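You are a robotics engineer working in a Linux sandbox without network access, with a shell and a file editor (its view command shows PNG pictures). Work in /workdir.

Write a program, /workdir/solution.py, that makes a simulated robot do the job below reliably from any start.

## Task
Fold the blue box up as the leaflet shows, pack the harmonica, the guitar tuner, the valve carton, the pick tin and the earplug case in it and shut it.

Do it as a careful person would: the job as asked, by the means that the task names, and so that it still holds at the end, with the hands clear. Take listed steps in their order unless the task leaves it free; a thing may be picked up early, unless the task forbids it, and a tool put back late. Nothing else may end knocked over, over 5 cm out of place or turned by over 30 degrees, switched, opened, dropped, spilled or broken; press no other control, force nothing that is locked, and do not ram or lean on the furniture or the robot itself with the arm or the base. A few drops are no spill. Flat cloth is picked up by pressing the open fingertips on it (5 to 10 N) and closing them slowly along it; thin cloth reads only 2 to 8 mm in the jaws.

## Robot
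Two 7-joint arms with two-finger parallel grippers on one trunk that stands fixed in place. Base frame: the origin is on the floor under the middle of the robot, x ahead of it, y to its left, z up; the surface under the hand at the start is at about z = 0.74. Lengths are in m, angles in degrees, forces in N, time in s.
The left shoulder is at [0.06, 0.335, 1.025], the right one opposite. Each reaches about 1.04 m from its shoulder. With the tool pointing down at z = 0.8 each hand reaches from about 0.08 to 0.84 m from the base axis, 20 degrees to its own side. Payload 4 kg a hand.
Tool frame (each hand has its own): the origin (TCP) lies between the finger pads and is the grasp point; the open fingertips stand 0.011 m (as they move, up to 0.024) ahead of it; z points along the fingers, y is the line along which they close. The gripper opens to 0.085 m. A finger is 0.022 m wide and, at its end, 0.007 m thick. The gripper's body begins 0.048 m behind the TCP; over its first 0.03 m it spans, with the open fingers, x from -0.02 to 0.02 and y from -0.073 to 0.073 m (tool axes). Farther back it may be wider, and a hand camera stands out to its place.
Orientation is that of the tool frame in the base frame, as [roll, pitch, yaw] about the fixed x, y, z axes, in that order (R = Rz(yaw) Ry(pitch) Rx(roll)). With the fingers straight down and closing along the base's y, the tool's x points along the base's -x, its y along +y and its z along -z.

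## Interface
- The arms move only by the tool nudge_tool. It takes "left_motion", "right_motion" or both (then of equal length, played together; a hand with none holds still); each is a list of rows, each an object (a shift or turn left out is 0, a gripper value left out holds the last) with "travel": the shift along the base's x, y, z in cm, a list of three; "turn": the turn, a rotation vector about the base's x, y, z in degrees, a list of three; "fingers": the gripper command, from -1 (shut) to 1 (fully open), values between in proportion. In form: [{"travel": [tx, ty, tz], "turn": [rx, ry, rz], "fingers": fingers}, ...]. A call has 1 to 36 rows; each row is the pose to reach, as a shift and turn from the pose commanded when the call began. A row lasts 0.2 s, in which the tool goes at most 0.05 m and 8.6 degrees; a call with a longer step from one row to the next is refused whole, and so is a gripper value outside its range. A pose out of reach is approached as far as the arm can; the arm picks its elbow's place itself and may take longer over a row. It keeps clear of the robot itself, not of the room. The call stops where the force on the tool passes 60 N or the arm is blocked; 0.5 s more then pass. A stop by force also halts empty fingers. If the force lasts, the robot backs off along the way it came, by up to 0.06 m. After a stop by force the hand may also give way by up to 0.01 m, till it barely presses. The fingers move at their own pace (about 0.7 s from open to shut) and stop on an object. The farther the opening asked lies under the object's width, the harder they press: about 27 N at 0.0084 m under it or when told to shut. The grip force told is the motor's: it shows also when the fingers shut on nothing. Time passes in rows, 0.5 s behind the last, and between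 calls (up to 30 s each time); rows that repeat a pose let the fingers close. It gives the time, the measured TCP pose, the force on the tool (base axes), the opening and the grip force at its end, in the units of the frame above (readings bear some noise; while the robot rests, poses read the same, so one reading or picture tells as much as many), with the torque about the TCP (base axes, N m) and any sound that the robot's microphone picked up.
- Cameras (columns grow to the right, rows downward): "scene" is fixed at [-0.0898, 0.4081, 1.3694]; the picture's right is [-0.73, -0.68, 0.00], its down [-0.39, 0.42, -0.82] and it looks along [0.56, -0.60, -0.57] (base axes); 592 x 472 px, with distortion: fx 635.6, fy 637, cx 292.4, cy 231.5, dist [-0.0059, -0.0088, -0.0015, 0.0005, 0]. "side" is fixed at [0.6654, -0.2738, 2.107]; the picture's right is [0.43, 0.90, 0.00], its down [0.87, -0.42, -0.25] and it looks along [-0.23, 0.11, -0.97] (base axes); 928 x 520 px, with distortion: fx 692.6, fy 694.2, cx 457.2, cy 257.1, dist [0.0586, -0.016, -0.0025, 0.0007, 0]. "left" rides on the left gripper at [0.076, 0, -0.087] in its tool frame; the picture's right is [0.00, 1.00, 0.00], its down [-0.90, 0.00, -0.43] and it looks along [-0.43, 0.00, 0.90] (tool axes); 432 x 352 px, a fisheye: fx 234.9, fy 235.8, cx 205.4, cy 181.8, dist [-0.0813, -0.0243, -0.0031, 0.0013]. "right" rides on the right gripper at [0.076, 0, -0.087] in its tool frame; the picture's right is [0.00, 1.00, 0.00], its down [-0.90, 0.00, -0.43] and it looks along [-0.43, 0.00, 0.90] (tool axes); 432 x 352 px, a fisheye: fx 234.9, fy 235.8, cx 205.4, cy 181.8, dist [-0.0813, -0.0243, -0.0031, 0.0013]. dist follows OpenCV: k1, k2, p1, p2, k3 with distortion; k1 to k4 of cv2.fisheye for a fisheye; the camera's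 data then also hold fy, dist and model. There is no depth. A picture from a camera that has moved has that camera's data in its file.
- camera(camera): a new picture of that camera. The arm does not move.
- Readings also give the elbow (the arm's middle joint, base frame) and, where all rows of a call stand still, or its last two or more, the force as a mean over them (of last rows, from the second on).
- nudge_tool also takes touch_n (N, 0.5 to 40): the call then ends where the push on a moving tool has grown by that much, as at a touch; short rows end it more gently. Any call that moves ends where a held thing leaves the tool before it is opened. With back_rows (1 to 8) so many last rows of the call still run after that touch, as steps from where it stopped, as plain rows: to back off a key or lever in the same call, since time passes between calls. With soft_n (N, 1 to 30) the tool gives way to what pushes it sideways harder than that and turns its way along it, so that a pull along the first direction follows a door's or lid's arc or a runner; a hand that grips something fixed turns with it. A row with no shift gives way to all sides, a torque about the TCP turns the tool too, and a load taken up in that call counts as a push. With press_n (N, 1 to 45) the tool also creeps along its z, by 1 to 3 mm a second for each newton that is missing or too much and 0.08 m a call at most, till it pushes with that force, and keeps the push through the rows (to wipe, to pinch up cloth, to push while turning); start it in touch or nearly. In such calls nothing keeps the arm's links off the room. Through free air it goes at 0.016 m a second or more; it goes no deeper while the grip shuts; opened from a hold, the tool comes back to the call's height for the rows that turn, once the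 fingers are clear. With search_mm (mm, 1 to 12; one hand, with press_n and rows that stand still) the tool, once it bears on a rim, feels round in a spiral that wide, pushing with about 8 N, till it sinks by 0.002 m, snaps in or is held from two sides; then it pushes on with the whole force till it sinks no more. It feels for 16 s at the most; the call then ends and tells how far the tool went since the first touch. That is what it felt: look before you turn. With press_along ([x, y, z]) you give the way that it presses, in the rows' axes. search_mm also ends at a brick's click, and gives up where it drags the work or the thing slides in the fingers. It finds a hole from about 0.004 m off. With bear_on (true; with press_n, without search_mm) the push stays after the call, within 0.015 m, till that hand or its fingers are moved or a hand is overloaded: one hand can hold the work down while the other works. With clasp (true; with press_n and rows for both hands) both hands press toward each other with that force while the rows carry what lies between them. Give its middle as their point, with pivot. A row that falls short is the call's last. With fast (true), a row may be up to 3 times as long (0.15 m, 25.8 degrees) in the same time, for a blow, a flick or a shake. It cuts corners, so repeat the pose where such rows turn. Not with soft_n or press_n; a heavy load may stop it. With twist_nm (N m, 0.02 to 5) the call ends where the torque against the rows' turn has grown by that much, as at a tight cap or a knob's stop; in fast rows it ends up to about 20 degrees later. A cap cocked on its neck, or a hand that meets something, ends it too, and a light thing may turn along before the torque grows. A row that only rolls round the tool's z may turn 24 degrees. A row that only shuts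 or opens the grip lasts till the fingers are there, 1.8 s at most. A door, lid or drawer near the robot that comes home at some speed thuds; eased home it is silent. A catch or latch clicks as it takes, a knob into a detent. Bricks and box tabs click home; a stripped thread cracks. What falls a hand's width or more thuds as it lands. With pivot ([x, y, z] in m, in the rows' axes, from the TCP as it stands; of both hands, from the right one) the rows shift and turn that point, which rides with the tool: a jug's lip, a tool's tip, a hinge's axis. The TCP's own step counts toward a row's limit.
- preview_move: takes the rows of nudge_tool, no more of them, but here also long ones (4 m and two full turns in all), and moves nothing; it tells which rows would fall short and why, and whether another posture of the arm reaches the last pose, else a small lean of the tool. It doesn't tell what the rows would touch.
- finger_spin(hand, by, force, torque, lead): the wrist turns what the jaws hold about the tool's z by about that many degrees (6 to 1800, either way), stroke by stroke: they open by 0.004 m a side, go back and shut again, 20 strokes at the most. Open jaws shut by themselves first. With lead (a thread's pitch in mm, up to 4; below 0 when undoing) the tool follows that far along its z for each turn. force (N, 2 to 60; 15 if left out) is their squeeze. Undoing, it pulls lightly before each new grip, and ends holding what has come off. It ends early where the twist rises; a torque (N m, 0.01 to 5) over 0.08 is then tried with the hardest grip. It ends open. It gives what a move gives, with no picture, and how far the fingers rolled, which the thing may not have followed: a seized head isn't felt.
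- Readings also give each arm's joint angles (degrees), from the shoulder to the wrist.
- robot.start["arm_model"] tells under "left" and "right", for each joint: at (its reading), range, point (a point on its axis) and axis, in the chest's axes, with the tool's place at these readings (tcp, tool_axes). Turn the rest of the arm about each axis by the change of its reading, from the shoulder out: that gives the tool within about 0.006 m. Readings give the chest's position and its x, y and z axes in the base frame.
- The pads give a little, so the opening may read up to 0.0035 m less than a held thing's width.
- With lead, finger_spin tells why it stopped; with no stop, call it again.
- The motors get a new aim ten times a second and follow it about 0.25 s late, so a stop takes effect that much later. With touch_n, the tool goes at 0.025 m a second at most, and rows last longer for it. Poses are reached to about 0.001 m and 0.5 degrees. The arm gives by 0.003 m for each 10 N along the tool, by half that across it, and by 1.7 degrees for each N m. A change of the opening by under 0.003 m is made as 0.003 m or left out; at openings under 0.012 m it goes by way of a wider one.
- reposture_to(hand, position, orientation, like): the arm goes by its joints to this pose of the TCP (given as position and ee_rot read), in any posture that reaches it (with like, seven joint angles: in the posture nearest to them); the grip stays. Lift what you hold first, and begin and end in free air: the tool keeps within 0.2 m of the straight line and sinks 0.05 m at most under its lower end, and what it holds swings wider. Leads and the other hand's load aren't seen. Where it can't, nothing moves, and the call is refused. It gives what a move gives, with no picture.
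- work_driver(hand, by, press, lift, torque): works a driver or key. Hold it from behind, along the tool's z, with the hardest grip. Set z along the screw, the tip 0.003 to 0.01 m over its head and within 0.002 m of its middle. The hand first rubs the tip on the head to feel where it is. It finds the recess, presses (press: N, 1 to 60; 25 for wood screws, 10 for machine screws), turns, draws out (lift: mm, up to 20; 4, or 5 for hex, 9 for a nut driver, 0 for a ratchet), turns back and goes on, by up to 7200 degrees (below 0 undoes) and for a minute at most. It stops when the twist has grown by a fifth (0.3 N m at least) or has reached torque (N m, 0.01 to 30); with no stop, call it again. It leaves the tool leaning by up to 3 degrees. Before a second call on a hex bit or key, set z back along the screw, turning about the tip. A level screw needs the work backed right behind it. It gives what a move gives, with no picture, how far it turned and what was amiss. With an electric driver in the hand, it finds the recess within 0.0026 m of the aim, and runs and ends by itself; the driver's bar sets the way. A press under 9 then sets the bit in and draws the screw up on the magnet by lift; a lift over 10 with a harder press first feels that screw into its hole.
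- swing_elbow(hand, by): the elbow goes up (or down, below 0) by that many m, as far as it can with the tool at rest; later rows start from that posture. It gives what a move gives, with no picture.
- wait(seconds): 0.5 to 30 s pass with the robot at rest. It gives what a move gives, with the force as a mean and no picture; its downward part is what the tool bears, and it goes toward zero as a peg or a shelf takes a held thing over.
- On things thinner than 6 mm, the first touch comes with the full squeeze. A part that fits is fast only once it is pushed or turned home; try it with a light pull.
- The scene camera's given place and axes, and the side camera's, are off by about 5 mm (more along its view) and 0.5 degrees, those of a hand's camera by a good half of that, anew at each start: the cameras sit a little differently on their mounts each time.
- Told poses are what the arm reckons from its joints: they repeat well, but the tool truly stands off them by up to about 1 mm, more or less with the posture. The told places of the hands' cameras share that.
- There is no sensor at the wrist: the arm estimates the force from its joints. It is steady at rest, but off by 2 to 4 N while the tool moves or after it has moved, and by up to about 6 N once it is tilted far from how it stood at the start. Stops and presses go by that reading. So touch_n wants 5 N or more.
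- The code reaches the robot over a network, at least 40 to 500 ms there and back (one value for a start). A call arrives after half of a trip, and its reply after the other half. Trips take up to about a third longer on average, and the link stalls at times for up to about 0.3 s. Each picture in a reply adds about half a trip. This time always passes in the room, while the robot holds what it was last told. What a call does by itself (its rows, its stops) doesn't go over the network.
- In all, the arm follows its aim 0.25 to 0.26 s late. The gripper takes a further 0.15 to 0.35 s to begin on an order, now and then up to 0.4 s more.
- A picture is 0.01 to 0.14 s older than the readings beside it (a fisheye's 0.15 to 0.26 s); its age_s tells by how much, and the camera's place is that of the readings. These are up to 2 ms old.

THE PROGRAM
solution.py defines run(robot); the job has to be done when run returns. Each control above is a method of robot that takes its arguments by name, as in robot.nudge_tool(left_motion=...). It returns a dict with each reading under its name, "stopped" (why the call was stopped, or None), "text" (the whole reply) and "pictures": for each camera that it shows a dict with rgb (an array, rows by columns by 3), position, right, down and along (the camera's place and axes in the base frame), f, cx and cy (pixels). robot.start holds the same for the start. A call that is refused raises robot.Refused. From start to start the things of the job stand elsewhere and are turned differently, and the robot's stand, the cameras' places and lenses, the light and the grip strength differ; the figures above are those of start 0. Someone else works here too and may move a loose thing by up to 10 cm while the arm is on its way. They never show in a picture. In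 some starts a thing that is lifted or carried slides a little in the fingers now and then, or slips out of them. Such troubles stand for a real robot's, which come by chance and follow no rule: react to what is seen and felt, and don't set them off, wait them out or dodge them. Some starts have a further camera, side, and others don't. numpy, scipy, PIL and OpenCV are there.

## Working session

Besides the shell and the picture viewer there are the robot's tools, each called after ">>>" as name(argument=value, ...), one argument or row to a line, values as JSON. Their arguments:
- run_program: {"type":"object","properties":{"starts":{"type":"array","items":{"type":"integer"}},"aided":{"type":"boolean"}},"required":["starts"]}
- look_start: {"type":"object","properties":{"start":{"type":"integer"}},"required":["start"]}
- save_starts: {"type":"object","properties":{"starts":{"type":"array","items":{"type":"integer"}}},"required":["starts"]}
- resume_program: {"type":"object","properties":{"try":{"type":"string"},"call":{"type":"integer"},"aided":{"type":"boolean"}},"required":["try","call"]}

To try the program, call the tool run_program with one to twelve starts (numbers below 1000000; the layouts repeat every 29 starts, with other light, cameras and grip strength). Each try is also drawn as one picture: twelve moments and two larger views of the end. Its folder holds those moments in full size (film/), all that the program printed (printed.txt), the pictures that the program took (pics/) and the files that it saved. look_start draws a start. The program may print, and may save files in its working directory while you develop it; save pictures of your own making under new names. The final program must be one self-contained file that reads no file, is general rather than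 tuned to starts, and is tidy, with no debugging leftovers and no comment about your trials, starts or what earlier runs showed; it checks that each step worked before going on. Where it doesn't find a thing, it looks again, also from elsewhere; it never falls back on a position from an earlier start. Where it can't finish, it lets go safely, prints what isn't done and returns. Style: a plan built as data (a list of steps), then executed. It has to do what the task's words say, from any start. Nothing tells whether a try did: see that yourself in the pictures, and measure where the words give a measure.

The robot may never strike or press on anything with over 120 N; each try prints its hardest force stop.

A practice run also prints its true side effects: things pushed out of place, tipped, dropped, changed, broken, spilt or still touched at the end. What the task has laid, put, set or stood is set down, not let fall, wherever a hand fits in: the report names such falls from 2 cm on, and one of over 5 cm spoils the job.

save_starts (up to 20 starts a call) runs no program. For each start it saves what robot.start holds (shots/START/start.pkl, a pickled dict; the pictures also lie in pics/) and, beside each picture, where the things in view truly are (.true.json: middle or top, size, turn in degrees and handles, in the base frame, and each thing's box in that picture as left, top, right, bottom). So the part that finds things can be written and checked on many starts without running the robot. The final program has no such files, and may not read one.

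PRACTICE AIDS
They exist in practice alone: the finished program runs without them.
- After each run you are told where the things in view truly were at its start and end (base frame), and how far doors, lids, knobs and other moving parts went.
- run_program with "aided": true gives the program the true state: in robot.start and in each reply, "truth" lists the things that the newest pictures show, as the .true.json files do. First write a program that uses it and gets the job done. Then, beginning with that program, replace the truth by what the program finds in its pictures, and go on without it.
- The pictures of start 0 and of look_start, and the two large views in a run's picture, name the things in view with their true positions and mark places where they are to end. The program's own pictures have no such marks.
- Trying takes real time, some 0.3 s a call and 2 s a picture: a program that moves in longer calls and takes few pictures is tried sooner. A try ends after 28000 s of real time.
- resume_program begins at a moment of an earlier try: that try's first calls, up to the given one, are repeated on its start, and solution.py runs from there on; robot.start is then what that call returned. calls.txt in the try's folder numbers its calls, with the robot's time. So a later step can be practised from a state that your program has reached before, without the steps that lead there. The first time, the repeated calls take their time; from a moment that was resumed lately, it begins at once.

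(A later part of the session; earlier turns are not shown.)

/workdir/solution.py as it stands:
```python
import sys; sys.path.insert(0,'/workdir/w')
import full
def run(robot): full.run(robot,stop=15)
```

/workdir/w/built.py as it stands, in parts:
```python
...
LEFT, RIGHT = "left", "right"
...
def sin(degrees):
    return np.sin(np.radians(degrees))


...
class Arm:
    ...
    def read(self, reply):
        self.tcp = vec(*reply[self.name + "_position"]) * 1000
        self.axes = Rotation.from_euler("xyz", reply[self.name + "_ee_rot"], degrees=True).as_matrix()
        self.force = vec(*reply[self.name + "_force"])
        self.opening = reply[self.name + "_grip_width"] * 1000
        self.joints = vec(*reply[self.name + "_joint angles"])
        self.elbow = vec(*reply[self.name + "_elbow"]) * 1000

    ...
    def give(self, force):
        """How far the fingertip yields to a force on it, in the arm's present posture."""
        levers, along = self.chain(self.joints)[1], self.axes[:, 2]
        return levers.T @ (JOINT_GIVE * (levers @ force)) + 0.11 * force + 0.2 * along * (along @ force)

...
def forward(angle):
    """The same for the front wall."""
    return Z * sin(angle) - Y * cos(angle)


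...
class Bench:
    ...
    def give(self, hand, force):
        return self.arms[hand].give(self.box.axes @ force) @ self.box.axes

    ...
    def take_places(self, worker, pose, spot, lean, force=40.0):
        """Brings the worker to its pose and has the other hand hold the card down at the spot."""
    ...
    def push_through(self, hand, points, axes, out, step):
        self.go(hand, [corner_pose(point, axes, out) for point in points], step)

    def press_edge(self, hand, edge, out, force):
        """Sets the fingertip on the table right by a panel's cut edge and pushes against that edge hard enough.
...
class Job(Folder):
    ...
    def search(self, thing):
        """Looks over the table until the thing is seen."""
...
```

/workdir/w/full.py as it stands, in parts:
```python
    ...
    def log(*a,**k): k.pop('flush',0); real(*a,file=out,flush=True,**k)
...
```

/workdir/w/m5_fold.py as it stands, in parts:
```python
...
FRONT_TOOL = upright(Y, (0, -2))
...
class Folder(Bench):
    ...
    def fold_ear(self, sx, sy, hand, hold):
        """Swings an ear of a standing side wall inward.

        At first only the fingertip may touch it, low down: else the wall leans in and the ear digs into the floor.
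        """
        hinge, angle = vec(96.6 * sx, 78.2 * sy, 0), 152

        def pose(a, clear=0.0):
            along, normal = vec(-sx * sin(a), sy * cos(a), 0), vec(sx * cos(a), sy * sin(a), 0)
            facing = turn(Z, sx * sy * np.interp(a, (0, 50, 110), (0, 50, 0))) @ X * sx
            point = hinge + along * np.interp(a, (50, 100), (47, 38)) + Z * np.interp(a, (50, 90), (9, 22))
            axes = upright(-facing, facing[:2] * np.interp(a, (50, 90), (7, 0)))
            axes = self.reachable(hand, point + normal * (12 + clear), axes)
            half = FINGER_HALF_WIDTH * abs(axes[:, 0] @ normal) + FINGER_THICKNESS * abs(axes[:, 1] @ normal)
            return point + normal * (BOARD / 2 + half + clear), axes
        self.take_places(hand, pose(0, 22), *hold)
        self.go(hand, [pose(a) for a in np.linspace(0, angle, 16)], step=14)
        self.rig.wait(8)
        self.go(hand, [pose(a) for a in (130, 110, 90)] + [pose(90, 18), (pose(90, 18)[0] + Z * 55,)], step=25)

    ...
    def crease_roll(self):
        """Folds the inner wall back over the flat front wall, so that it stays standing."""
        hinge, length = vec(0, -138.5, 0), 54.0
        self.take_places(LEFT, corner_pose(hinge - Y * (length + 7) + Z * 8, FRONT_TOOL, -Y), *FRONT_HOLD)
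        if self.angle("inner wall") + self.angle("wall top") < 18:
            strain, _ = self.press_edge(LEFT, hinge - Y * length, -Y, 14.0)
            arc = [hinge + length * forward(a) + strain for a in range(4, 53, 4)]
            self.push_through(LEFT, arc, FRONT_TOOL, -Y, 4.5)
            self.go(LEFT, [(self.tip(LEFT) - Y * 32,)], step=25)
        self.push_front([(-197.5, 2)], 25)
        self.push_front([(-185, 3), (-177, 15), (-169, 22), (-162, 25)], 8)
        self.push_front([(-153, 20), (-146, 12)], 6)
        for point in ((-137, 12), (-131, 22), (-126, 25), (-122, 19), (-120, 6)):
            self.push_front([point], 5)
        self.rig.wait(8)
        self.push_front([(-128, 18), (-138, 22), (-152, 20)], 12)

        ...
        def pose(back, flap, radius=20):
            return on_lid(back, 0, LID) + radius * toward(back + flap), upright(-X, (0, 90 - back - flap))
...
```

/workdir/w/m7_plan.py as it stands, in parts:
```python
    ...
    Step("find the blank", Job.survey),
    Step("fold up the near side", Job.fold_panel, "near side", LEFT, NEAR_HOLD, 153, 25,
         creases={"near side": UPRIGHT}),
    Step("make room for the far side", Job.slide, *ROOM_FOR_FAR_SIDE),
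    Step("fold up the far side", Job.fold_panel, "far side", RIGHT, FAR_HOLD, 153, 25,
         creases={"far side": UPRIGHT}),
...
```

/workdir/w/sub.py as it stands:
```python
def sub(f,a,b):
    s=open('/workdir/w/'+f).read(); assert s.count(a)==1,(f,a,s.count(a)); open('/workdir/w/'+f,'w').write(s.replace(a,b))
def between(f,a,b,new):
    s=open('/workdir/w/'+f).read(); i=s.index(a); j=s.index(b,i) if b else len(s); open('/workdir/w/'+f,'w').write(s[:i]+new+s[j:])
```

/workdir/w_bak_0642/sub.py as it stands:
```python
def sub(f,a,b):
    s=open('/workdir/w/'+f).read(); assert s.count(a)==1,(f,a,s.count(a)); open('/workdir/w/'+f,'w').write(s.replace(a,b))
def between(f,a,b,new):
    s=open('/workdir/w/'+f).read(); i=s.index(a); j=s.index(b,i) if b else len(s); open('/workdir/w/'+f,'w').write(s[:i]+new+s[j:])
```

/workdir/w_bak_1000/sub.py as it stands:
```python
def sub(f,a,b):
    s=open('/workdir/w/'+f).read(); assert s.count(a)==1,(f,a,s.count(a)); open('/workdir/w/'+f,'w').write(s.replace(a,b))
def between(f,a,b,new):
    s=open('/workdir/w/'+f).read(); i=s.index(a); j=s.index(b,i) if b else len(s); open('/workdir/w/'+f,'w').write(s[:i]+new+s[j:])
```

```bash
cd /workdir/w; for r in 074_start203 065_start31; do echo == $r; sed -n '/^-- 12 /,/^== 15/p' ../runs/$r/log.txt | sed -E 's/ ([lr][bf]e|[lr]s)=(8[0-9]|9[0-3])//g; s/ +/ /g; s/\[ /[/g; s/ box\[[^]]*\]-?[0-9]//' | grep -v -E '^[0-9]+( [a-z]+=[0-9]+)*$' | grep -v -E '^[0-9]+ (R\[|L\[(9|10|11)\.)' | cut -c1-140 | head -42; done
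```

```text
== 074_start203
-- 12 crease the inner wall
176 L[-1.4 -209.6 7.6] F[-1 0 1]
178 L[-0.6 -210. 2.8] F[0 0 0]
179 L[-0.7 -202.8 -0.7] F[0 -16 2]
180 L[-0.5 -174.5 47.3] F[-1 -8 6] iw=44 wt=19
181 L[-0.9 -205.8 47. ] F[-1 1 0] iw=17 wt=4
182 L[-0.4 -207.8 1.8] F[0 1 0] iw=17 wt=4
183 L[-1.9 -175.8 26. ] F[0 -6 3] iw=44 wt=18
184 L[-0.9 -157.8 14.2] F[1 -4 6] iw=64 wt=18
185 L[-1.1 -153.1 14.9] F[2 -9 7] iw=70 wt=18
186 L[-1.1 -149.2 21.1] F[1 -10 3] fw=6 iw=75 wt=19
187 L[-1. -143.6 24.2] F[2 -10 2] fw=10 iw=94 wt=19
188 L[-1.8 -136.3 19.4] F[-1 -7 2] fw=3 iw=119 wt=18
189 L[-1.7 -131.5 8.9] F[-1 -3 5] iw=149 wt=16
191 L[-0.3 -162.3 20.2] F[0 1 0] iw=90 wt=8
## box(476,-195,179) err(0.3,-0.1,0.1) out 0.12 0.06 ns91/90 fs88/88 fbe86/87 nbe88/88 ffe88/87 nfe90/89 iw97/90
== 12: call 197 t=554 wall=991 iw=90 wt=8
-- 13 fold up the front wall
199 L[-0.7 -164.6 7.5] F[0 1 1] iw=90 wt=8
201 L[-0.2 -158.1 2.5] F[0 1 0] iw=90 wt=8
202 L[-0.9 -153.3 -0.4] F[1 -16 4] iw=95 wt=6
203 L[-0.9 -148.6 18.9] F[1 -19 3] fw=18 iw=96 wt=9
204 L[-1.1 -133.3 42.5] F[1 -15 10] fw=45 iw=90 wt=9
205 L[-1.2 -104.4 43.2] F[-1 -3 1] fw=78 iw=90 wt=9
207 L[-0.5 -150.1 29.5] F[-1 0 0] fw=44 iw=90 wt=8
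## box(476,-196,179) err(0.8,-0.3,0.4) out 0.06 0.07 ns91/90 fs88/88 fbe86/87 nbe88/88 ffe87/87 nfe89/89 iw98/90 fw45/44
== 13: call 213 t=594 wall=1065 fw=44 iw=90 wt=8
-- 14 make room for the roll
214 L[8.7 -209.4 199. ] F[0 -1 1] fw=44 iw=90 wt=8
## box(476,-196,179) err(0.9,-0.2,0.4) out 0.06 0.07 ns91/90 fs88/88 fbe86/87 nbe88/88 ffe87/87 nfe88/89 iw98/90 fw45/44
== 14: call 219 t=602 wall=1078 fw=44 iw=90 wt=8
-- 15 roll the inner wall in and lock it
221 L[-0.9 -119.9 78.5] F[2 -1 3] w85.3 fw=44 iw=90 wt=8
223 L[-0.4 -95.8 53.5] F[3 -2 3] w85.3 fw=44 iw=90 wt=8
224 L[-0.6 -52.8 69.7] F[2 -5 5] w85.3 fw=88 iw=90 wt=8
225 L[-0.8 -64.4 51.2] F[1 -3 0] w44.6 fw=88 iw=90 wt=8
226 L[-0.3 -63.8 47. ] F[2 -3 0] w41.0 fw=89 iw=94 wt=8
227 L[-1. -64.7 42.3] F[1 -4 3] w35.6 fw=90 iw=107 wt=9
228 L[-1.6 -69.3 34.7] F[0 -3 4] w26.6 fw=90 iw=127 wt=11
229 L[-1.8 -72.5 32.1] F[0 -3 9] w21.6 fw=90 iw=134 wt=16
230 L[-1.6 -75. 30.8] F[0 0 10] w15.1 fw=90 iw=131 wt=31
234 L[-3. -76.4 28.1] F[-4 -1 8] w9.4 R[68.2 -79.9 62.1] F[4 3 10] fw=90 iw=121 wt=59
== 065_start31
-- 12 crease the inner wall
174 L[-1. -210.1 7.4] F[-2 0 0]
176 L[-0.4 -210. 2.7] F[-1 0 0]
177 L[-0.2 -203. -0.2] F[-1 -14 7]
178 L[-0.5 -175.1 47.3] F[-1 -7 8] iw=48 wt=16
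179 L[-0.8 -207.2 47.2] F[-1 0 1] iw=19 wt=2
180 L[-0.1 -208.9 1.5] F[-1 0 0] iw=19 wt=2
181 L[-1.4 -176. 25.8] F[0 -5 3] iw=48 wt=15
182 L[-0.9 -158.3 14.4] F[0 -4 6] iw=68 wt=15
183 L[-0.9 -153.6 15. ] F[2 -11 10] iw=74 wt=14
184 L[-1. -150.1 21.5] F[1 -11 4] fw=6 iw=80 wt=16
185 L[-0.8 -143.5 24.6] F[2 -11 3] fw=11 iw=101 wt=16
186 L[-1.2 -136.9 19.7] F[0 -7 3] fw=2 iw=123 wt=14
187 L[-1.5 -131.9 9.1] F[-1 -3 6] iw=152 wt=12
189 L[0. -163.2 19.7] F[-1 -1 1] iw=92 wt=5
## box(486,-215,183) err(0.7,0.3,-0.1) out 0.13 0.06 ns89/88 fs88/88 fbe85/86 nbe88/88 ffe87/87 nfe88/87 iw97/92
== 12: call 195 t=489 wall=493 iw=92 wt=5
-- 13 fold up the front wall
197 L[0.1 -164.9 7.1] F[-1 0 1] iw=92 wt=5
199 L[-0. -158. 2.7] F[-1 0 1] iw=92 wt=5
200 L[0.2 -153.8 -0.3] F[2 -16 10] iw=92 wt=3
201 L[-0.3 -148.9 18.9] F[1 -17 3] fw=18 iw=97 wt=6
202 L[-0.3 -132.6 43.5] F[3 -14 11] fw=46 iw=92 wt=6
203 L[-0.6 -102.3 58.9] F[5 -7 24] fw=80 iw=92 wt=5
205 L[-0.1 -150.4 31.1] F[-1 0 1] fw=35 iw=92 wt=4
## box(486,-216,182) err(1.0,0.3,-0.1) out 0.07 0.13 ns89/88 fs88/87 fbe85/86 nbe88/88 ffe88/87 nfe88/87 iw96/92 fw36/35
== 13: call 211 t=524 wall=532 fw=35 iw=92 wt=4
-- 14 make room for the roll
## box(469,-169,183) err(1.0,0.2,0.0) out 0.07 0.12 ns89/88 fs88/87 fbe85/86 nbe88/88 ffe88/87 nfe87/87 iw96/92 fw36/35
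== 14: call 221 t=542 wall=550 fw=35 iw=92 wt=4
-- 15 roll the inner wall in and lock it
223 L[-1. -124. 71.4] F[-1 0 0] w85.1 fw=35 iw=92 wt=4
225 L[0. -99.1 46.6] F[-1 0 0] w85.1 fw=35 iw=92 wt=4
226 L[-0.4 -53.7 69.4] F[-1 -4 0] w85.1 fw=86 iw=92 wt=4
227 L[-0.4 -65. 51.4] F[-2 -2 -1] w45.1 fw=87 iw=92 wt=4
228 L[0.2 -64.3 47.3] F[0 -3 0] w42.0 fw=88 iw=97 wt=5
229 L[-0.2 -65. 42.5] F[1 -2 4] w35.6 fw=90 iw=110 wt=6
230 L[-0.8 -69. 33.5] F[0 -2 3] w28.3 fw=90 iw=130 wt=7
231 L[-0.9 -71.7 30.8] F[-1 -1 8] w24.4 fw=90 iw=132 wt=14
232 L[-0.9 -72.6 29. ] F[-2 5 7] w20.7 fw=90 iw=132 wt=21
236 L[-1.9 -78.3 25.2] F[-3 -1 5] w9.2 R[69.9 -80.1 61.3] F[1 2 4] fw=90 iw=122 wt=58
237 L[-1.8 -78.3 25.1] F[-1 -2 10] w9.2 R[70. -80.3 61.1] F[0 3 9] fw=90 iw=121 wt=59
```

```bash
cd /workdir/w; cat > t38.py <<'E'
import glob,re,sys
for r in sys.argv[1:]:
  for d in sorted(glob.glob('/workdir/runs/%s_start*'%r)):
    try: L=open(d+'/log.txt').read()
    except: continue
    m=re.search(r'^-- 12 .*?^== 12[^\n]*',L,re.S|re.M)
    if not m: continue
    o=[]
    for l in m.group(0).split('\n'):
        if re.match(r'\d+ L\[',l) and ('iw=' in l or 'wt=' in l):
            g=lambda k:(re.findall(k+r'=(-?\d+)',l) or ['0'])[0]
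            o.append(f"{g('wt')}/{g('iw')}")
    l=m.group(0).split('\n')[-1]
    print(d.split('/')[-1],' '.join(o),'=>',re.findall(r'(?:wt|iw)=\d+',l), re.findall(r'err\([^)]*\)',m.group(0))[-1])
E
python t38.py 063 065 074
```

```text
063_start30  => ['iw=92', 'wt=8'] err(-1.3,-0.9,0.2)
063_start42  => ['iw=91', 'wt=8'] err(0.0,-0.8,0.2)
063_start44  => ['iw=91', 'wt=5'] err(1.1,0.6,0.1)
063_start46  => ['iw=90', 'wt=9'] err(0.0,-0.4,0.0)
063_start50  => ['iw=87', 'wt=10'] err(-0.8,-0.6,0.1)
063_start51  => ['iw=90', 'wt=8'] err(0.7,-0.3,-0.3)
063_start54  => ['iw=87', 'wt=8'] err(0.1,-0.3,-0.2)
063_start57  => ['iw=89', 'wt=10'] err(0.8,-1.4,0.1)
063_start74  => ['iw=88', 'wt=11'] err(-0.6,-0.3,0.0)
063_start76  => ['iw=88', 'wt=7'] err(0.6,0.3,-0.1)
063_start77  => ['iw=90', 'wt=8'] err(0.3,0.1,-0.1)
065_start31  => ['iw=92', 'wt=5'] err(0.7,0.3,-0.1)
065_start33  => ['iw=92', 'wt=6'] err(0.2,1.5,-0.1)
065_start37  => ['iw=92', 'wt=4'] err(0.6,0.9,-0.2)
065_start43  => ['iw=92', 'wt=6'] err(-0.4,0.5,-0.3)
065_start78  => ['iw=92', 'wt=6'] err(-0.1,-0.4,0.2)
065_start84  => ['iw=92', 'wt=7'] err(0.7,-1.4,-0.1)
074_start203  => ['iw=90', 'wt=8'] err(0.3,-0.1,0.1)
074_start208  => ['iw=87', 'wt=11'] err(-0.7,0.5,0.2)
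074_start210  => ['iw=8', 'wt=80'] err(0.5,-0.9,0.1)
```

```bash
cd /workdir/w; sed -n '/def press_edge/,/return/p' ../w_bak_0642/m4_job.py; sed -n '/def press_edge/,/return self/p' ../runs/065_start31/solution.py | head -5; cat hooks.py | head -40; sed -n '/^-- 15 /,$p' ../runs/074_start210/log.txt | sed -E 's/ ([lr][bf]e|[lr]s)=(8[0-9]|9[0-3])//g; s/ +/ /g; s/\[ /[/g; s/ box\[[^]]*\]-?[0-9]//' | grep -v -E '^[0-9]+( [a-z]+=[0-9]+)*$' | tail -48 | cut -c1-150
```

```text
    def press_edge(self, hand, edge, out, force):
        """Sets the fingertip on the table right by a panel's cut edge and pushes against that edge hard enough.

        Returns how far the aim then lies from the edge, and the force that the idle arm reads.
        """
        spot = edge + corner_offset(self.axes(hand), out)
        self.go(hand, [(spot + out * 7 + Z * 3,)], step=15)
        idle = self.force(hand)
        down, inward = -self.give(hand, Z * 7), -self.give(hand, out)
        approach = [spot + out * 2.5 + Z * 1.5] * 2 + [spot + out * 1.5 + down] * 2
        self.go(hand, [(point,) for point in approach + [spot + down + inward * force - out * 2]], step=4)
        for _ in range(4):
            missing = force - (self.force(hand) - idle) @ out
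            if missing < 2.0:
                break
            self.go(hand, [(self.aim(hand) + (inward - out * 0.2) * missing,)], step=5)
        return self.aim(hand) - down - spot, idle
import pickle,numpy as np
from dev import M
def upgrade(run):
    def hook(s,j,log):
        if not hasattr(j.rig,'wood_hues'):
            woods,F,ob=pickle.load(open('/workdir/w/surveys.pkl','rb'))[run]
            j.rig.wood_hues,j.leaflet,j.obstacles=woods,F,ob
        for a in j.arms.values(): a.other_upper_arm=a.shoulder*(1,-1,1)+M.X*70
        j.handled=set(j.packed); j.inspect({}, {})
    return hook
def drops(points,first=None):
    """lets the thing go once, at the given box point, on its first carry"""
    def hook(s,j,log):
        if first: first(s,j,log)
        carry=M.Job.carry; pack=M.Job.pack; todo=dict(points); now=[None]
        for st in M.PLAN:
            if st.packs:
                def act(job,name):
                    now[0]=name
                    try: pack(job,name)
                    finally: pass
                st.action=act
        def dropping(self,grip,axes):
            p=todo.pop(now[0],None)
            if p is None: return carry(self,grip,axes)
            carry(self,M.vec(p[0],p[1],0),M.turn(M.Z,p[2])@axes)
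            self.go(M.LEFT,[(None,None,self.arms[M.LEFT].opening+10)]*4); log('!! dropped at',p)
            raise M.Failed('dropped on purpose')
        M.Job.carry=dropping
        lies=M.Job.is_packed
        def logged(self,name):
            r=lies(self,name); t=s.T[name]; log('## lies',r,'yaw',round(M.wrap(t['yaw']-self.box.yaw)),'tilt',t['tilt']); return r
        M.Job.is_packed=logged
    return hook
270 L[0.3 -96.6 54.3] F[1 1 1] w85.1 fw=52 iw=21 wt=81
271 L[-0.4 -55.6 68.3] F[1 -5 -2] w85.1 fw=91 iw=21 lfe=95 rfe=96 wt=75
272 L[0.1 -66.9 51.3] F[3 -5 1] w45.1 fw=91 iw=21 lfe=94 rfe=95 wt=75
273 L[-0.5 -67. 47.3] F[1 -7 1] w41.1 fw=91 iw=21 lfe=94 rfe=95 wt=75
274 L[-0.1 -67.9 42.4] F[1 -6 4] w36.3 fw=91 iw=24 lfe=94 rfe=95 wt=79
275 L[-0.9 -72.5 36.1] F[0 -8 7] w27.9 fw=91 iw=35 wt=91
276 L[-1.2 -77. 31.3] F[0 -8 9] w20.5 fw=91 iw=51 wt=98
277 L[-1.2 -78.3 29.9] F[0 -3 10] w16.7 fw=90 iw=60 wt=98
279 R[68. -75.3 78.8] F[2 3 0] fw=89 iw=61 wt=98
280 R[69.1 -82.9 60.8] F[6 -1 0] fw=89 iw=62 wt=98
281 L[-3.4 -78.1 30.3] F[-3 -3 11] w16.1 R[69. -82.9 60.3] F[6 1 7] fw=89 iw=63 wt=97
282 L[-3.5 -78.1 30.3] F[0 -4 17] w16.1 R[69.7 -82.9 60.2] F[4 2 9] fw=89 iw=63 wt=97
283 L[-3.6 -78.2 30.2] F[-1 -4 19] w16.1 R[70.2 -82.5 59.7] F[5 5 16] fw=89 iw=63 wt=97
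284 L[-3.5 -78.2 30. ] F[-2 -4 22] w16.5 R[70.2 -82.4 59.5] F[5 5 20] fw=89 iw=63 wt=97
285 L[-3.5 -78.3 29.8] F[-3 -2 21] w16.5 R[70.3 -82.6 59.3] F[7 8 30] fw=89 iw=63 wt=97
286 L[-3.6 -78.4 29.6] F[-1 -4 29] w16.5 R[70.6 -82.6 59.3] F[4 7 32] fw=89 iw=63 wt=97
287 R[70.5 -82.8 59.2] F[7 8 39]/tilt1 fw=89 iw=63 wt=97
288 R[70.4 -82.7 59.1] F[4 10 44] fw=89 iw=62 wt=97
289 R[70.1 -82.8 58.8] F[4 12 51]/tilt1 fw=89 iw=62 wt=97
290/tilt1 fw=89 iw=62 wt=98
291/tilt1 fw=89 iw=62 wt=98
292 L[-3.7 -79.1 27.4] F[-2 -5 27] w17.6/tilt1 fw=89 iw=62 wt=97
293 R[70.3 -82.7 57.9] F[6 12 52]/tilt1 fw=89 iw=62 wt=98
294 fw=89 iw=63 wt=97 stopped (right hand): the force on the tool passed its limit at 60 N (the readings are from after the stop); t
295 L[-3.9 -78.9 26.1] F[0 1 5] w17.6 R[68.9 -82.8 58.5] F[2 2 13] fw=89 iw=64 wt=96
296 L[-3.9 -79.1 26.1] F[0 1 8] w17.6 R[68.9 -83.1 58.5] F[3 2 18] fw=89 iw=64 wt=96
297 L[-4. -79.3 26.1] F[-1 2 11] w17.6 R[68.8 -83.4 58.4] F[2 4 22]/tilt1 fw=89 iw=64 wt=96
298 L[-3.8 -79.7 26. ] F[0 1 13] w17.6 R[68.7 -83.6 58.4] F[2 5 29]/tilt1 fw=89 iw=64 wt=96
299 L[-3.7 -79.8 26. ] F[0 1 17] w17.6 R[68.7 -83.8 58.3] F[0 5 33]/tilt1 fw=89 iw=64 wt=97
300 L[-3.8 -79.9 26. ] F[-3 1 19] w17.6 R[68.8 -83.9 58.2] F[3 5 39]/tilt1 fw=89 iw=63 wt=97
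301 L[-4.1 -80. 26. ] F[0 0 21] w17.6 R[68.9 -83.7 57.8] F[2 9 43]/tilt1 fw=89 iw=63 wt=97
302 L[-4.1 -80.3 25.9] F[2 -1 28] w17.6 R[69. -83.8 57.4] F[1 8 48]/tilt1 fw=89 iw=63 wt=97
303/tilt2 fw=89 iw=63 wt=97
304/tilt2 fw=89 iw=63 wt=97
305/tilt2 fw=89 iw=63 wt=97
306 R[69.6 -83.5 55.4] F[1 12 50]/tilt2 fw=89 iw=63 wt=97
307/tilt2 fw=89 iw=63 wt=97
308 L[-4.9 -82.2 24.1] F[0 -4 25] w18.7/tilt2 fw=89 iw=63 wt=97
309/tilt2 fw=89 iw=63 wt=97
310/tilt1 fw=89 iw=63 wt=97
311/tilt1 fw=89 iw=63 wt=97
312 R[34.2 41.9 141. ] F[1 -2 0] fw=89 iw=63 wt=97
313 L[-13.4 -80.7 40. ] F[0 0 -1] w85.1 fw=52 iw=35 wt=78
314 L[1.8 -208.6 217.5] F[1 -1 0] fw=52 iw=35 wt=78
315 R[4.4 71. 240.2] F[1 0 -1] fw=52 iw=35 wt=78
## box(478,-155,181) err(1.1,0.6,0.3) out 0.16 0.07 ns89/87 fs87/88 fbe87/87 nbe87/87 ffe80/86 nfe86/88 iw90/35 fw44/52 wt90/78
roll the inner wall in and lock it: the front wall stands at 44 degrees
== 15: call 319 t=803 wall=1456 fw=52 iw=35 wt=78
```

```bash
cd /workdir/w; python - <<'E'
from sub import sub
sub('m5_fold.py','''            strain, _ = self.press_edge(LEFT, hinge - Y * length, -Y, 14.0)
            arc = [hinge + length * forward(a) + strain for a in range(4, 53, 4)]
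            self.push_through(LEFT, arc, FRONT_TOOL, -Y, 4.5)
''','''            strain, _ = self.press_edge(LEFT, hinge - Y * length, -Y, XF)
            arc = [hinge + length * forward(a) + strain - self.give(LEFT, Z * XD * sin(a)) for a in range(4, 53, 4)]
            for k in range(0,13,2): self.push_through(LEFT, arc[k:k+2], FRONT_TOOL, -Y, 4.5)
''')
E
cat > x.sh <<'E'
#!/bin/bash
# x.sh STOP "python assignments"
cat > /workdir/solution.py <<EOT
import sys; sys.path.insert(0,'/workdir/w')
import full
from dev import M
$2
def run(robot): full.run(robot,stop=$1)
EOT
E
chmod +x x.sh
cat > cl.sh <<'E'
#!/bin/bash
# compact log of the newest run (or $1), lines $2
d=${1:-$(ls /workdir/runs | tail -1)}; cat /workdir/runs/$d/log.txt | sed -E 's/ ([lr][bf]e|[lr]s)=(8[0-9]|9[0-3])//g; s, (ns|fs|fbe|nbe|ffe|nfe)(8[0-9]|9[0-5])/(8[0-9]|9[0-3]),,g; s/ +/ /g; s/\[ /[/g' | grep -v -E '^[0-9]+ (box|R\[(9|10|11)\.|L\[(9|10|11)\.)' | cut -c1-150 | head -${2:-40}
E
chmod +x cl.sh; ./x.sh 12 "M.XF=20.; M.XD=0."
```

```text
(no output)
```

>>> resume_program(
  try="074_start210",
  call=175,
  aided=true,
)

```text
start 210: the program ran to its end; ended at 571 s after 29 calls; force stops 0; side effects: none; picture: runs/075_start210/film.png
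truly, at the start (base frame, m): blue box middle [0.51, -0.109, 0.741], turned 179.0 degrees; harmonica middle [0.398, 0.235, 0.749], turned 78.0 degrees; blue box inside top [0.51, -0.111, 0.743], turned 179.0 degrees; guitar tuner middle [0.597, 0.263, 0.748], turned -50.0 degrees; valve carton middle [0.359, 0.084, 0.752], turned 120.0 degrees; pick tin middle [0.495, 0.231, 0.749], turned 20.0 degrees; earplug case middle [0.514, 0.144, 0.749], turned 36.0 degrees; blue box back wall middle [0.508, -0.217, 0.741], turned to -0.0 degrees (shut 90.0, open 0.0); blue box left side middle [0.633, -0.111, 0.741], turned to 0.0 degrees (shut 90.0, open 0.0); blue box left back ear middle [0.631, -0.218, 0.741], turned to 0.0 degrees (shut 90.0, open 0.0); blue box right side middle [0.386, -0.107, 0.741], turned to 0.0 degrees (shut 90.0, open 0.0); blue box right back ear middle [0.385, -0.215, 0.741], turned to 0.0 degrees (shut 90.0, open 0.0); blue box front wall middle [0.511, -0.001, 0.741], turned to -0.0 degrees (shut 90.0, open 0.0); blue box lid middle [0.507, -0.32, 0.741], turned to 0.0 degrees (shut 90.0, open 0.0); blue box wall top middle [0.511, 0.029, 0.741], turned to -0.0 degrees (shut 90.0, open 0.0); blue box left front ear middle [0.634, -0.003, 0.741], turned to -0.0 degrees (shut 90.0, open 0.0)
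truly, at the end (base frame, m): blue box middle [0.47, -0.154, 0.741], turned -177.0 degrees; harmonica middle [0.398, 0.235, 0.749], turned 78.0 degrees; blue box inside top [0.47, -0.155, 0.743], turned -177.0 degrees; guitar tuner middle [0.597, 0.263, 0.748], turned -50.0 degrees; valve carton middle [0.359, 0.084, 0.752], turned 120.0 degrees; pick tin middle [0.495, 0.231, 0.749], turned 20.0 degrees; earplug case middle [0.514, 0.144, 0.749], turned 36.0 degrees; blue box inner wall middle [0.463, -0.013, 0.768], turned to 85.0 degrees (shut 90.0, open 0.0); blue box right back ear middle [0.404, -0.236, 0.77], turned to 87.2 degrees (shut 90.0, open 0.0); blue box left back ear middle [0.541, -0.23, 0.769], turned to 87.4 degrees (shut 90.0, open 0.0); blue box wall top middle [0.463, -0.016, 0.742], turned to 6.1 degrees (shut 90.0, open 0.0); blue box right side middle [0.372, -0.158, 0.768], turned to 86.7 degrees (shut 90.0, open 0.0); blue box back wall middle [0.474, -0.262, 0.742], turned to 0.2 degrees (shut 90.0, open 0.0); blue box right front ear middle [0.397, -0.078, 0.77], turned to 88.4 degrees (shut 90.0, open 0.0); blue box left side middle [0.567, -0.149, 0.768], turned to 87.8 degrees (shut 90.0, open 0.0); blue box front wall middle [0.465, -0.045, 0.742], turned to 0.0 degrees (shut 90.0, open 0.0)
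truly, parts that move: blue box back wall turns from 90 (shut) to 0 (open) degrees: -0 at the start, -0.1 to 0.3 on the way, 0.2 at the end; blue box left side turns from 90 (shut) to 0 (open) degrees: 0 at the start, 0 to 146.1 on the way, 87.8 at the end; blue box left back ear turns from 90 (shut) to 0 (open) degrees: 0 at the start, -27.5 to 148.2 on the way, 87.4 at the end; blue box right side turns from 90 (shut) to 0 (open) degrees: 0 at the start, 0 to 144.4 on the way, 86.7 at the end; blue box right back ear turns from 90 (shut) to 0 (open) degrees: 0 at the start, -22.9 to 147.6 on the way, 87.2 at the end; blue box front wall turns from 90 (shut) to 0 (open) degrees: -0 at the start, -0.1 to 13.9 on the way, 0 at the end; blue box lid turns from 90 (shut) to 0 (open) degrees: 0 at the start, -0.3 to 0.1 on the way, -0.3 at the end; blue box wall top turns from 90 (shut) to 0 (open) degrees: -0 at the start, -0 to 17.3 on the way, 6.1 at the end
done t=570 wall=133
```

```bash
cd /workdir/w; ./cl.sh
```

```text
resumed after 11
-- 12 crease the inner wall
176 R[0.4 30.3 12.8] F[2 -1 0] box[0.2 0.8]0
177 L[1. -210.3 6.9] F[-1 -1 -1] box[0.2 0.8]0
178 R[0. 30.3 2.9] F[2 0 38] box[0.2 0.8]0
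179 L[1.2 -210. 2.7] F[-1 -1 0] box[0.2 0.8]0
180 L[1.5 -202.9 -1.2] F[0 -20 -1] box[-0.7 2.9]0 fw=1
181 L[1.1 -200.8 8.2] F[1 -20 1] box[-0.7 2.9]0 iw=6 wt=6
182 L[0.9 -198.4 16.6] F[1 -20 3] box[-0.7 3.9]0 iw=11 wt=11
183 L[0.8 -194.5 24.4] F[2 -16 5] box[-0.7 3.9]0 iw=16 wt=15
184 L[0.7 -188.1 32.7] F[1 -13 5] box[-0.7 3.9]0 iw=27 wt=16
185 L[0.7 -179.7 39.8] F[1 -9 5] box[-0.7 3.9]0 iw=40 wt=16
186 L[1.7 -169.8 43.1] F[0 0 2] box[-0.7 3.9]0 iw=17 wt=2
187 L[1.4 -166.9 45.9] F[0 -1 1] box[-0.7 3.9]0 iw=17 wt=2
188 L[2. -198.2 46. ] F[0 0 -1] box[-0.7 3.9]0 iw=17 wt=2
189 L[1. -207.5 1.2] F[0 0 -1] box[-0.7 3.9]0 iw=17 wt=2
190 L[-0.1 -174.8 25.7] F[-1 -6 0] box[-0.7 3.9]0 fw=5 iw=43 wt=15
191 L[-0.2 -158.6 13. ] F[0 -4 4] box[-0.7 3.9]0 fw=3 iw=62 wt=16
192 L[-0.4 -153. 12. ] F[0 -9 1] box[-0.7 3.9]0 fw=1 iw=71 wt=16
193 L[-0.5 -149.3 21.1] F[0 -12 2] box[-0.7 3.9]0 fw=10 iw=72 wt=16
194 L[-0.6 -144.6 24.4] F[1 -13 1] box[-0.7 3.9]0 fw=14 iw=84 wt=17
195 L[-0.6 -137.8 19.3] F[0 -9 2] box[-0.7 3.9]0 fw=6 iw=112 wt=17
196 L[-0.4 -131.8 8.2] F[1 -4 4] box[-0.7 3.9]0 iw=141 wt=14
198 L[0.8 -162.3 19.9] F[-1 -1 -1] box[-0.7 3.9]0 iw=85 wt=6
## box(469,-153,183) err(0.5,-0.9,0.0) out 0.10 0.08 iw88/85
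== 12: call 204 t=570 wall=133 iw=85 wt=6
```

```bash
cd /workdir/w; python - <<'E'
from sub import sub
sub('m5_fold.py','''            arc = [hinge + length * forward(a) + strain - self.give(LEFT, Z * XD * sin(a)) for a in range(4, 53, 4)]
''','''            arc = [hinge + (length - min(a / 24, 1) * XD) * forward(a) + strain for a in range(4, 53, 4)]
''')
E
./x.sh 12 "M.XF=16.; M.XD=6."
```

```text
(no output)
```

>>> resume_program(
  try="074_start210",
  call=175,
  aided=true,
)

```text
start 210: the program ran to its end; ended at 571 s after 29 calls; force stops 0; side effects: none; picture: runs/076_start210/film.png
truly, at the start (base frame, m): blue box middle [0.51, -0.109, 0.741], turned 179.0 degrees; harmonica middle [0.398, 0.235, 0.749], turned 78.0 degrees; blue box inside top [0.51, -0.111, 0.743], turned 179.0 degrees; guitar tuner middle [0.597, 0.263, 0.748], turned -50.0 degrees; valve carton middle [0.359, 0.084, 0.752], turned 120.0 degrees; pick tin middle [0.495, 0.231, 0.749], turned 20.0 degrees; earplug case middle [0.514, 0.144, 0.749], turned 36.0 degrees; blue box back wall middle [0.508, -0.217, 0.741], turned to -0.0 degrees (shut 90.0, open 0.0); blue box left side middle [0.633, -0.111, 0.741], turned to 0.0 degrees (shut 90.0, open 0.0); blue box left back ear middle [0.631, -0.218, 0.741], turned to 0.0 degrees (shut 90.0, open 0.0); blue box right side middle [0.386, -0.107, 0.741], turned to 0.0 degrees (shut 90.0, open 0.0); blue box right back ear middle [0.385, -0.215, 0.741], turned to 0.0 degrees (shut 90.0, open 0.0); blue box front wall middle [0.511, -0.001, 0.741], turned to -0.0 degrees (shut 90.0, open 0.0); blue box lid middle [0.507, -0.32, 0.741], turned to 0.0 degrees (shut 90.0, open 0.0); blue box wall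 top middle [0.511, 0.029, 0.741], turned to -0.0 degrees (shut 90.0, open 0.0); blue box left front ear middle [0.634, -0.003, 0.741], turned to -0.0 degrees (shut 90.0, open 0.0)
truly, at the end (base frame, m): blue box middle [0.47, -0.154, 0.741], turned -178.0 degrees; harmonica middle [0.398, 0.235, 0.749], turned 78.0 degrees; blue box inside top [0.47, -0.155, 0.743], turned -178.0 degrees; guitar tuner middle [0.597, 0.263, 0.748], turned -50.0 degrees; valve carton middle [0.359, 0.084, 0.752], turned 120.0 degrees; pick tin middle [0.495, 0.231, 0.749], turned 20.0 degrees; earplug case middle [0.514, 0.144, 0.749], turned 36.0 degrees; blue box inner wall middle [0.464, -0.012, 0.768], turned to 87.1 degrees (shut 90.0, open 0.0); blue box right back ear middle [0.404, -0.236, 0.77], turned to 87.2 degrees (shut 90.0, open 0.0); blue box left back ear middle [0.541, -0.23, 0.769], turned to 87.4 degrees (shut 90.0, open 0.0); blue box wall top middle [0.464, -0.016, 0.742], turned to 1.4 degrees (shut 90.0, open 0.0); blue box right side middle [0.372, -0.158, 0.768], turned to 86.7 degrees (shut 90.0, open 0.0); blue box back wall middle [0.474, -0.262, 0.742], turned to 0.1 degrees (shut 90.0, open 0.0); blue box right front ear middle [0.398, -0.077, 0.77], turned to 88.4 degrees (shut 90.0, open 0.0); blue box left side middle [0.567, -0.15, 0.768], turned to 87.8 degrees (shut 90.0, open 0.0); blue box front wall middle [0.465, -0.045, 0.742], turned to 0.0 degrees (shut 90.0, open 0.0)
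truly, parts that move: blue box back wall turns from 90 (shut) to 0 (open) degrees: -0 at the start, -0 to 0.2 on the way, 0.1 at the end; blue box left side turns from 90 (shut) to 0 (open) degrees: 0 at the start, 0 to 87.8 on the way, 87.8 at the end; blue box left back ear turns from 90 (shut) to 0 (open) degrees: 0 at the start, 0 to 87.4 on the way, 87.4 at the end; blue box right side turns from 90 (shut) to 0 (open) degrees: 0 at the start, 0 to 86.7 on the way, 86.7 at the end; blue box right back ear turns from 90 (shut) to 0 (open) degrees: 0 at the start, 0 to 87.3 on the way, 87.2 at the end; blue box front wall turns from 90 (shut) to 0 (open) degrees: -0 at the start, -0.2 to 14.1 on the way, 0 at the end; blue box lid turns from 90 (shut) to 0 (open) degrees: 0 at the start, -0.2 to 0 on the way, -0.2 at the end; blue box wall top turns from 90 (shut) to 0 (open) degrees: -0 at the start, -0.1 to 14.2 on the way, 1.4 at the end
done t=570 wall=116
```

```bash
cd /workdir/w; ./cl.sh
```

```text
resumed after 11
-- 12 crease the inner wall
176 R[0.3 29.9 12.5] F[2 -2 0] box[0.2 0.8]0
177 L[0.6 -210. 7.2] F[-1 -1 -1] box[0.2 0.8]0
178 R[0.2 30.1 2.9] F[2 0 38] box[0.2 0.8]0
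179 L[0.6 -209.8 2.4] F[-1 -1 0] box[0.2 0.8]0
180 L[2.1 -204.1 -2.4] F[2 -18 -1] box[-0.8 1.9]0
181 L[1.7 -202. 7.3] F[2 -20 0] box[-0.8 1.9]0 iw=6 wt=6
182 L[1.1 -199.7 14.3] F[3 -23 3] box[-0.7 2.9]-1 iw=10 wt=10
183 L[0.7 -196.3 21.7] F[1 -22 6] box[-0.7 2.9]-1 iw=15 wt=14
184 L[0.5 -189.9 30.5] F[3 -20 11] box[-0.7 3.9]-1 iw=26 wt=14
185 L[0.4 -181.8 37.6] F[3 -16 13] box[-0.7 3.9]-1 iw=43 wt=10
186 L[0.4 -173.2 43. ] F[2 -11 11] box[-0.7 3.9]-1 iw=55 wt=9
187 L[0.2 -169.8 44.3] F[1 -9 9] box[-0.7 3.9]-1 iw=60 wt=9
188 L[1.1 -201.9 43.5] F[0 1 -1] box[-0.7 3.9]-1 iw=27
189 L[0.7 -208.4 1.8] F[0 0 0] box[-0.7 3.9]-1 iw=27
190 L[0.4 -174.3 25.6] F[0 -5 1] box[-0.7 3.9]-1 fw=3 iw=52 wt=9
191 L[-0.7 -158.7 13.3] F[-1 -4 3] box[-0.7 3.9]-1 fw=4 iw=66 wt=12
192 L[-0.5 -153.2 12.3] F[-2 -9 1] box[-0.7 3.9]-1 fw=2 iw=75 wt=12
193 L[-0.6 -149. 21.4] F[-1 -11 1] box[-0.7 3.9]-1 fw=11 iw=77 wt=12
194 L[-0.6 -144.1 23.9] F[0 -13 1] box[-0.7 3.9]-1 fw=14 iw=92 wt=12
195 L[-0.5 -136.8 19.1] F[0 -8 2] box[-0.7 3.9]-1 fw=5 iw=118 wt=12
196 L[-0.4 -131.6 8.3] F[1 -4 4] box[-0.7 3.9]-1 iw=144 wt=10
198 L[0.4 -163. 19.3] F[-1 -1 0] box[-0.7 3.9]-1 iw=87 wt=2
## box(469,-153,182) err(0.3,-1.3,0.1) out 0.11 0.08 iw86/87
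== 12: call 204 t=570 wall=116 iw=87 wt=1
```

```bash
cd /workdir/w; python - <<'E'
from sub import sub
sub('m5_fold.py','''            strain, _ = self.press_edge(LEFT, hinge - Y * length, -Y, XF)
            arc = [hinge + (length - min(a / 24, 1) * XD) * forward(a) + strain for a in range(4, 53, 4)]
            for k in range(0,13,2): self.push_through(LEFT, arc[k:k+2], FRONT_TOOL, -Y, 4.5)
''','''            strain, _ = self.press_edge(LEFT, hinge - Y * length, -Y, 16.0)
            arc = [hinge + (length - min(a / 4, 6)) * forward(a) + strain for a in range(4, 49, 4)]
            self.push_through(LEFT, arc, FRONT_TOOL, -Y, 4.5)
''')
sub('m5_fold.py','''        """Folds the inner wall back over the flat front wall, so that it stays standing."""
''','''        """Folds the inner wall back over the flat front wall, so that it stays standing.

        A firm push along the panel keeps the wall top flat: else the crease behind it would give way instead.
        """
''')
sub('m5_fold.py','''        self.take_places(hand, pose(0, 22), *hold)
        self.go(hand, [pose(a) for a in np.linspace(0, angle, 16)], step=14)
''','''        outside, axes = pose(0, 38)
        self.take_places(hand, (outside + Z * 38, axes), *hold)
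        self.go(hand, [pose(0, 24)] + [pose(a) for a in np.linspace(0, angle, 16)], step=14)
''')
sub('m7_plan.py','NEAR_HOLD, 153, 25','NEAR_HOLD, 151, 25')
sub('m7_plan.py','FAR_HOLD, 153, 25','FAR_HOLD, 152, 25')
E
cd ../runs; tail -175 073_start214/calls.txt | awk '{printf "%s %s %s; ", $1,$2,substr($4,1,5)}' | cut -c1-3000; ls 073_start214/pics | grep png | tail -70 | tr '\n' ' '; cat ../w/mont.py
```

```text
396 941.1 nudge; 397 943.3 nudge; 398 944.4 wait; 399 944.5 camer; 400 945.7 wait; 401 945.8 camer; 402 952.1 nudge; 403 956.0 nudge; 404 957.1 wait; 405 957.2 camer; 406 962.8 nudge; 407 963.9 wait; 408 964.0 camer; 409 966.0 nudge; 410 967.1 wait; 411 967.2 camer; 412 968.9 nudge; 413 970.7 nudge; 414 972.7 nudge; 415 973.8 nudge; 416 979.8 nudge; 417 981.2 nudge; 418 983.6 nudge; 419 985.2 nudge; 420 986.9 nudge; 421 989.3 nudge; 422 991.5 nudge; 423 992.6 wait; 424 992.7 camer; 425 993.9 wait; 426 994.0 camer; 427 1000.1 nudge; 428 1004.0 nudge; 429 1005.1 wait; 430 1005.2 camer; 431 1009.1 nudge; 432 1010.2 wait; 433 1010.3 camer; 434 1012.3 nudge; 435 1013.4 wait; 436 1013.5 camer; 437 1015.0 nudge; 438 1016.7 nudge; 439 1018.7 nudge; 440 1021.6 nudge; 441 1024.2 nudge; 442 1025.2 nudge; 443 1027.8 nudge; 444 1030.0 nudge; 445 1031.2 wait; 446 1031.2 camer; 447 1032.4 wait; 448 1032.5 camer; 449 1037.0 nudge; 450 1040.8 nudge; 451 1041.9 wait; 452 1042.0 camer; 453 1046.0 nudge; 454 1047.1 wait; 455 1047.2 camer; 456 1049.1 nudge; 457 1050.2 wait; 458 1050.3 camer; 459 1051.9 nudge; 460 1053.8 nudge; 461 1055.8 nudge; 462 1058.6 nudge; 463 1061.2 nudge; 464 1062.4 nudge; 465 1065.0 nudge; 466 1067.3 nudge; 467 1068.4 wait; 468 1068.5 camer; 469 1069.7 wait; 470 1069.8 camer; 471 1074.2 nudge; 472 1078.0 nudge; 473 1079.1 wait; 474 1079.2 camer; 475 1083.2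 nudge; 476 1084.4 wait; 477 1084.5 camer; 478 1086.4 nudge; 479 1087.5 wait; 480 1087.6 camer; 481 1089.2 nudge; 482 1091.1 nudge; 483 1093.6 nudge; 484 1096.4 nudge; 485 1099.0 nudge; 486 1100.1 nudge; 487 1102.7 nudge; 488 1104.9 nudge; 489 1106.0 wait; 490 1106.2 camer; 491 1107.4 wait; 492 1107.5 camer; 493 1111.5 nudge; 494 1115.3 nudge; 495 1116.4 wait; 496 1116.5 camer; 497 1120.5 nudge; 498 1121.6 wait; 499 1121.7 camer; 500 1123.6 nudge; 501 1124.8 wait; 502 1124.9 camer; 503 1126.4 nudge; 504 1128.2 nudge; 505 1130.0 nudge; 506 1131.0 nudge; 507 1136.2 nudge; 508 1137.6 nudge; 509 1140.0 nudge; 510 1141.4 nudge; 511 1143.0 nudge; 512 1145.6 nudge; 513 1147.8 nudge; 514 1148.9 wait; 515 1149.0 camer; 516 1150.2 wait; 517 1150.3 camer; 518 1158.1 nudge; 519 1162.0 nudge; 520 1163.1 wait; 521 1163.2 camer; 522 1166.8 nudge; 523 1168.0 wait; 524 1168.1 camer; 525 1170.2 nudge; 526 1171.3 wait; 527 1171.4 camer; 528 1173.5 nudge; 529 1175.3 nudge; 530 1177.2 nudge; 531 1178.2 nudge; 532 1183.8 nudge; 533 1185.0 nudge; 534 1187.4 nudge; 535 1188.8 nudge; 536 1190.4 nudge; 537 1193.3 nudge; 538 1195.5 nudge; 539 1196.6 wait; 540 1196.8 camer; 541 1197.9 wait; 542 1198.0 camer; 543 1209.8 nudge; 544 1211.3 nudge; 545 1212.4 wait; 546 1212.5 camer; 547 1213.7 wait; 548 1213.8 camer; 549 1216.8 nudge; 550 1220.8 nudge; 551 1228.1 nudge; 552 1230.5 nudge; 553 1232.5 nudge; 554 1235.5 nudge; 555 1236.9 nudge; 556 1240.5 nudge; 557 1242.4 nudge; 558 1244.0 nudge; 559 1245.4 nudge; 560 1246.8 nudge; 561 1248.2 nudge; 562 1249.4 nudge; 563 1275.0 wait; 564 1276.6 nudge; 565 1278.8 nudge; 566 12
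185_left.png 187_right.png 197_left.png 199_right.png 209_left.png 211_right.png 234_left.png 236_right.png 251_left.png 253_right.png 257_left.png 259_right.png 297_left.png 299_right.png 303_left.png 305_right.png 325_left.png 327_right.png 335_left.png 337_right.png 357_left.png 359_right.png 378_left.png 380_right.png 396_left.png 398_right.png 402_left.png 405_left.png 408_left.png 422_left.png 424_right.png 428_left.png 431_left.png 434_left.png 448_left.png 450_right.png 454_left.png 457_left.png 460_left.png 474_left.png 476_right.png 480_left.png 483_left.png 486_left.png 496_left.png 498_right.png 503_left.png 506_left.png 509_left.png 519_left.png 521_right.png 525_left.png 528_left.png 531_left.png 542_left.png 544_right.png 548_left.png 551_left.png 554_left.png 567_left.png 569_right.png 574_left.png 577_left.png 580_left.png 593_left.png 595_right.png 599_left.png 601_right.png 622_left.png 625_right.png import sys, cv2, numpy as np
def mont(files, out, cols, scale=1.0, labels=None):
    ims=[cv2.imread(f) if isinstance(f,str) else f for f in files]
    ims=[cv2.resize(i,None,fx=scale,fy=scale,interpolation=cv2.INTER_AREA if scale<1 else cv2.INTER_CUBIC) for i in ims]
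    h=max(i.shape[0] for i in ims); w=max(i.shape[1] for i in ims)
    rows=(len(ims)+cols-1)//cols
    M=np.zeros((rows*h,cols*w,3),np.uint8)
    for k,i in enumerate(ims):
        i=i.copy()
        lab=labels[k] if labels else (files[k].split('/')[-1] if isinstance(files[k],str) else str(k))
        cv2.putText(i,lab,(3,14),cv2.FONT_HERSHEY_SIMPLEX,0.45,(0,255,255),1)
        M[(k//cols)*h:(k//cols)*h+i.shape[0],(k%cols)*w:(k%cols)*w+i.shape[1]]=i
    cv2.imwrite(out,M)
if __name__=='__main__':
    mont(sys.argv[4:],sys.argv[1],int(sys.argv[2]),float(sys.argv[3]))
```

View /workdir/runs/073_start214/film.png

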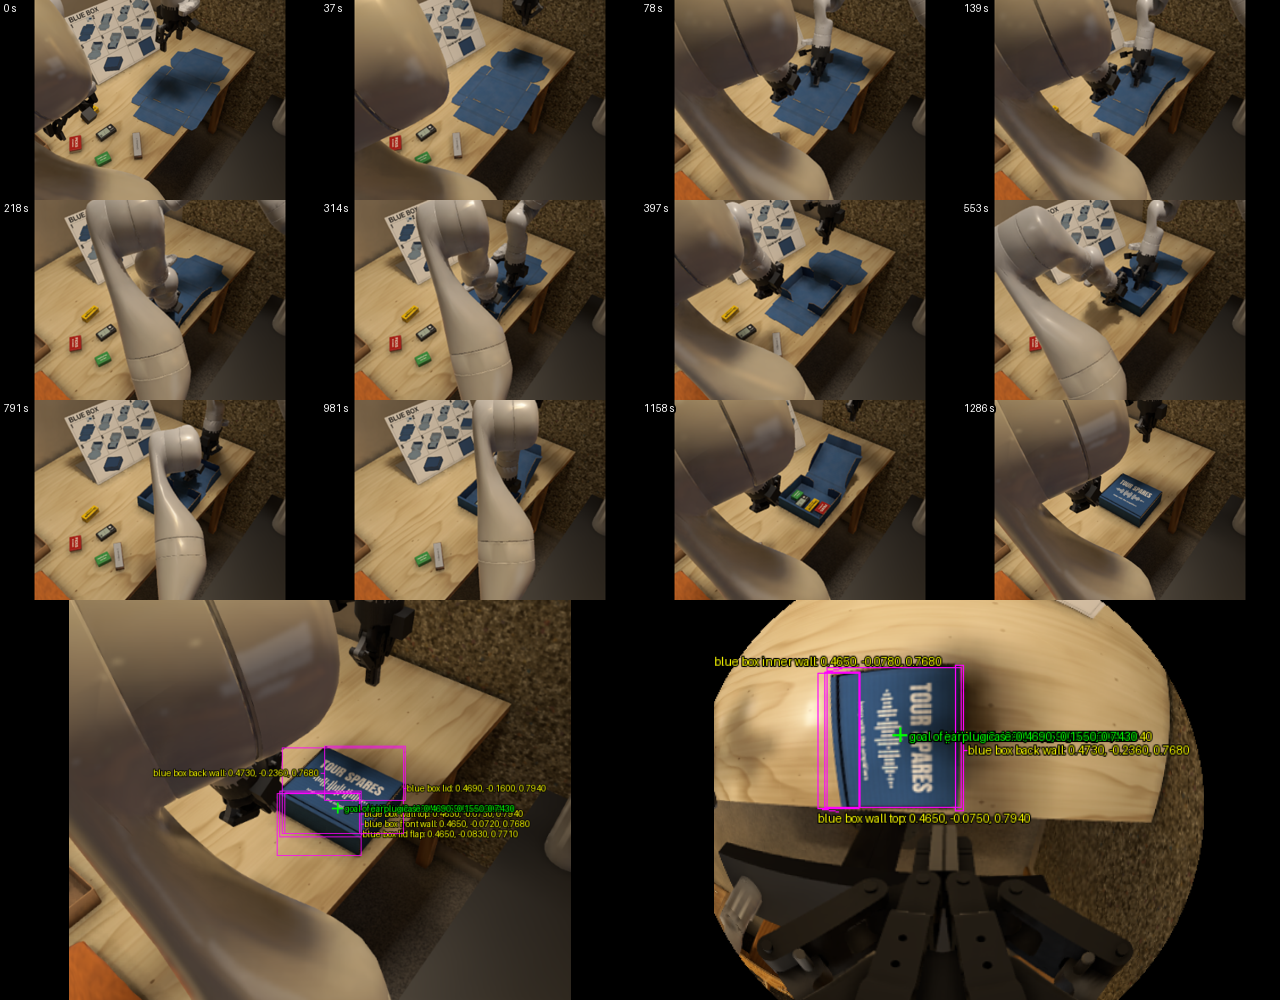

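```bash
cd /workdir/runs/073_start214/pics; python /workdir/w/mont.py /workdir/w/a.png 4 0.75 431_left.png 434_left.png 457_left.png 460_left.png 483_left.png 486_left.png 506_left.png 509_left.png
```

```text
(no output)
```

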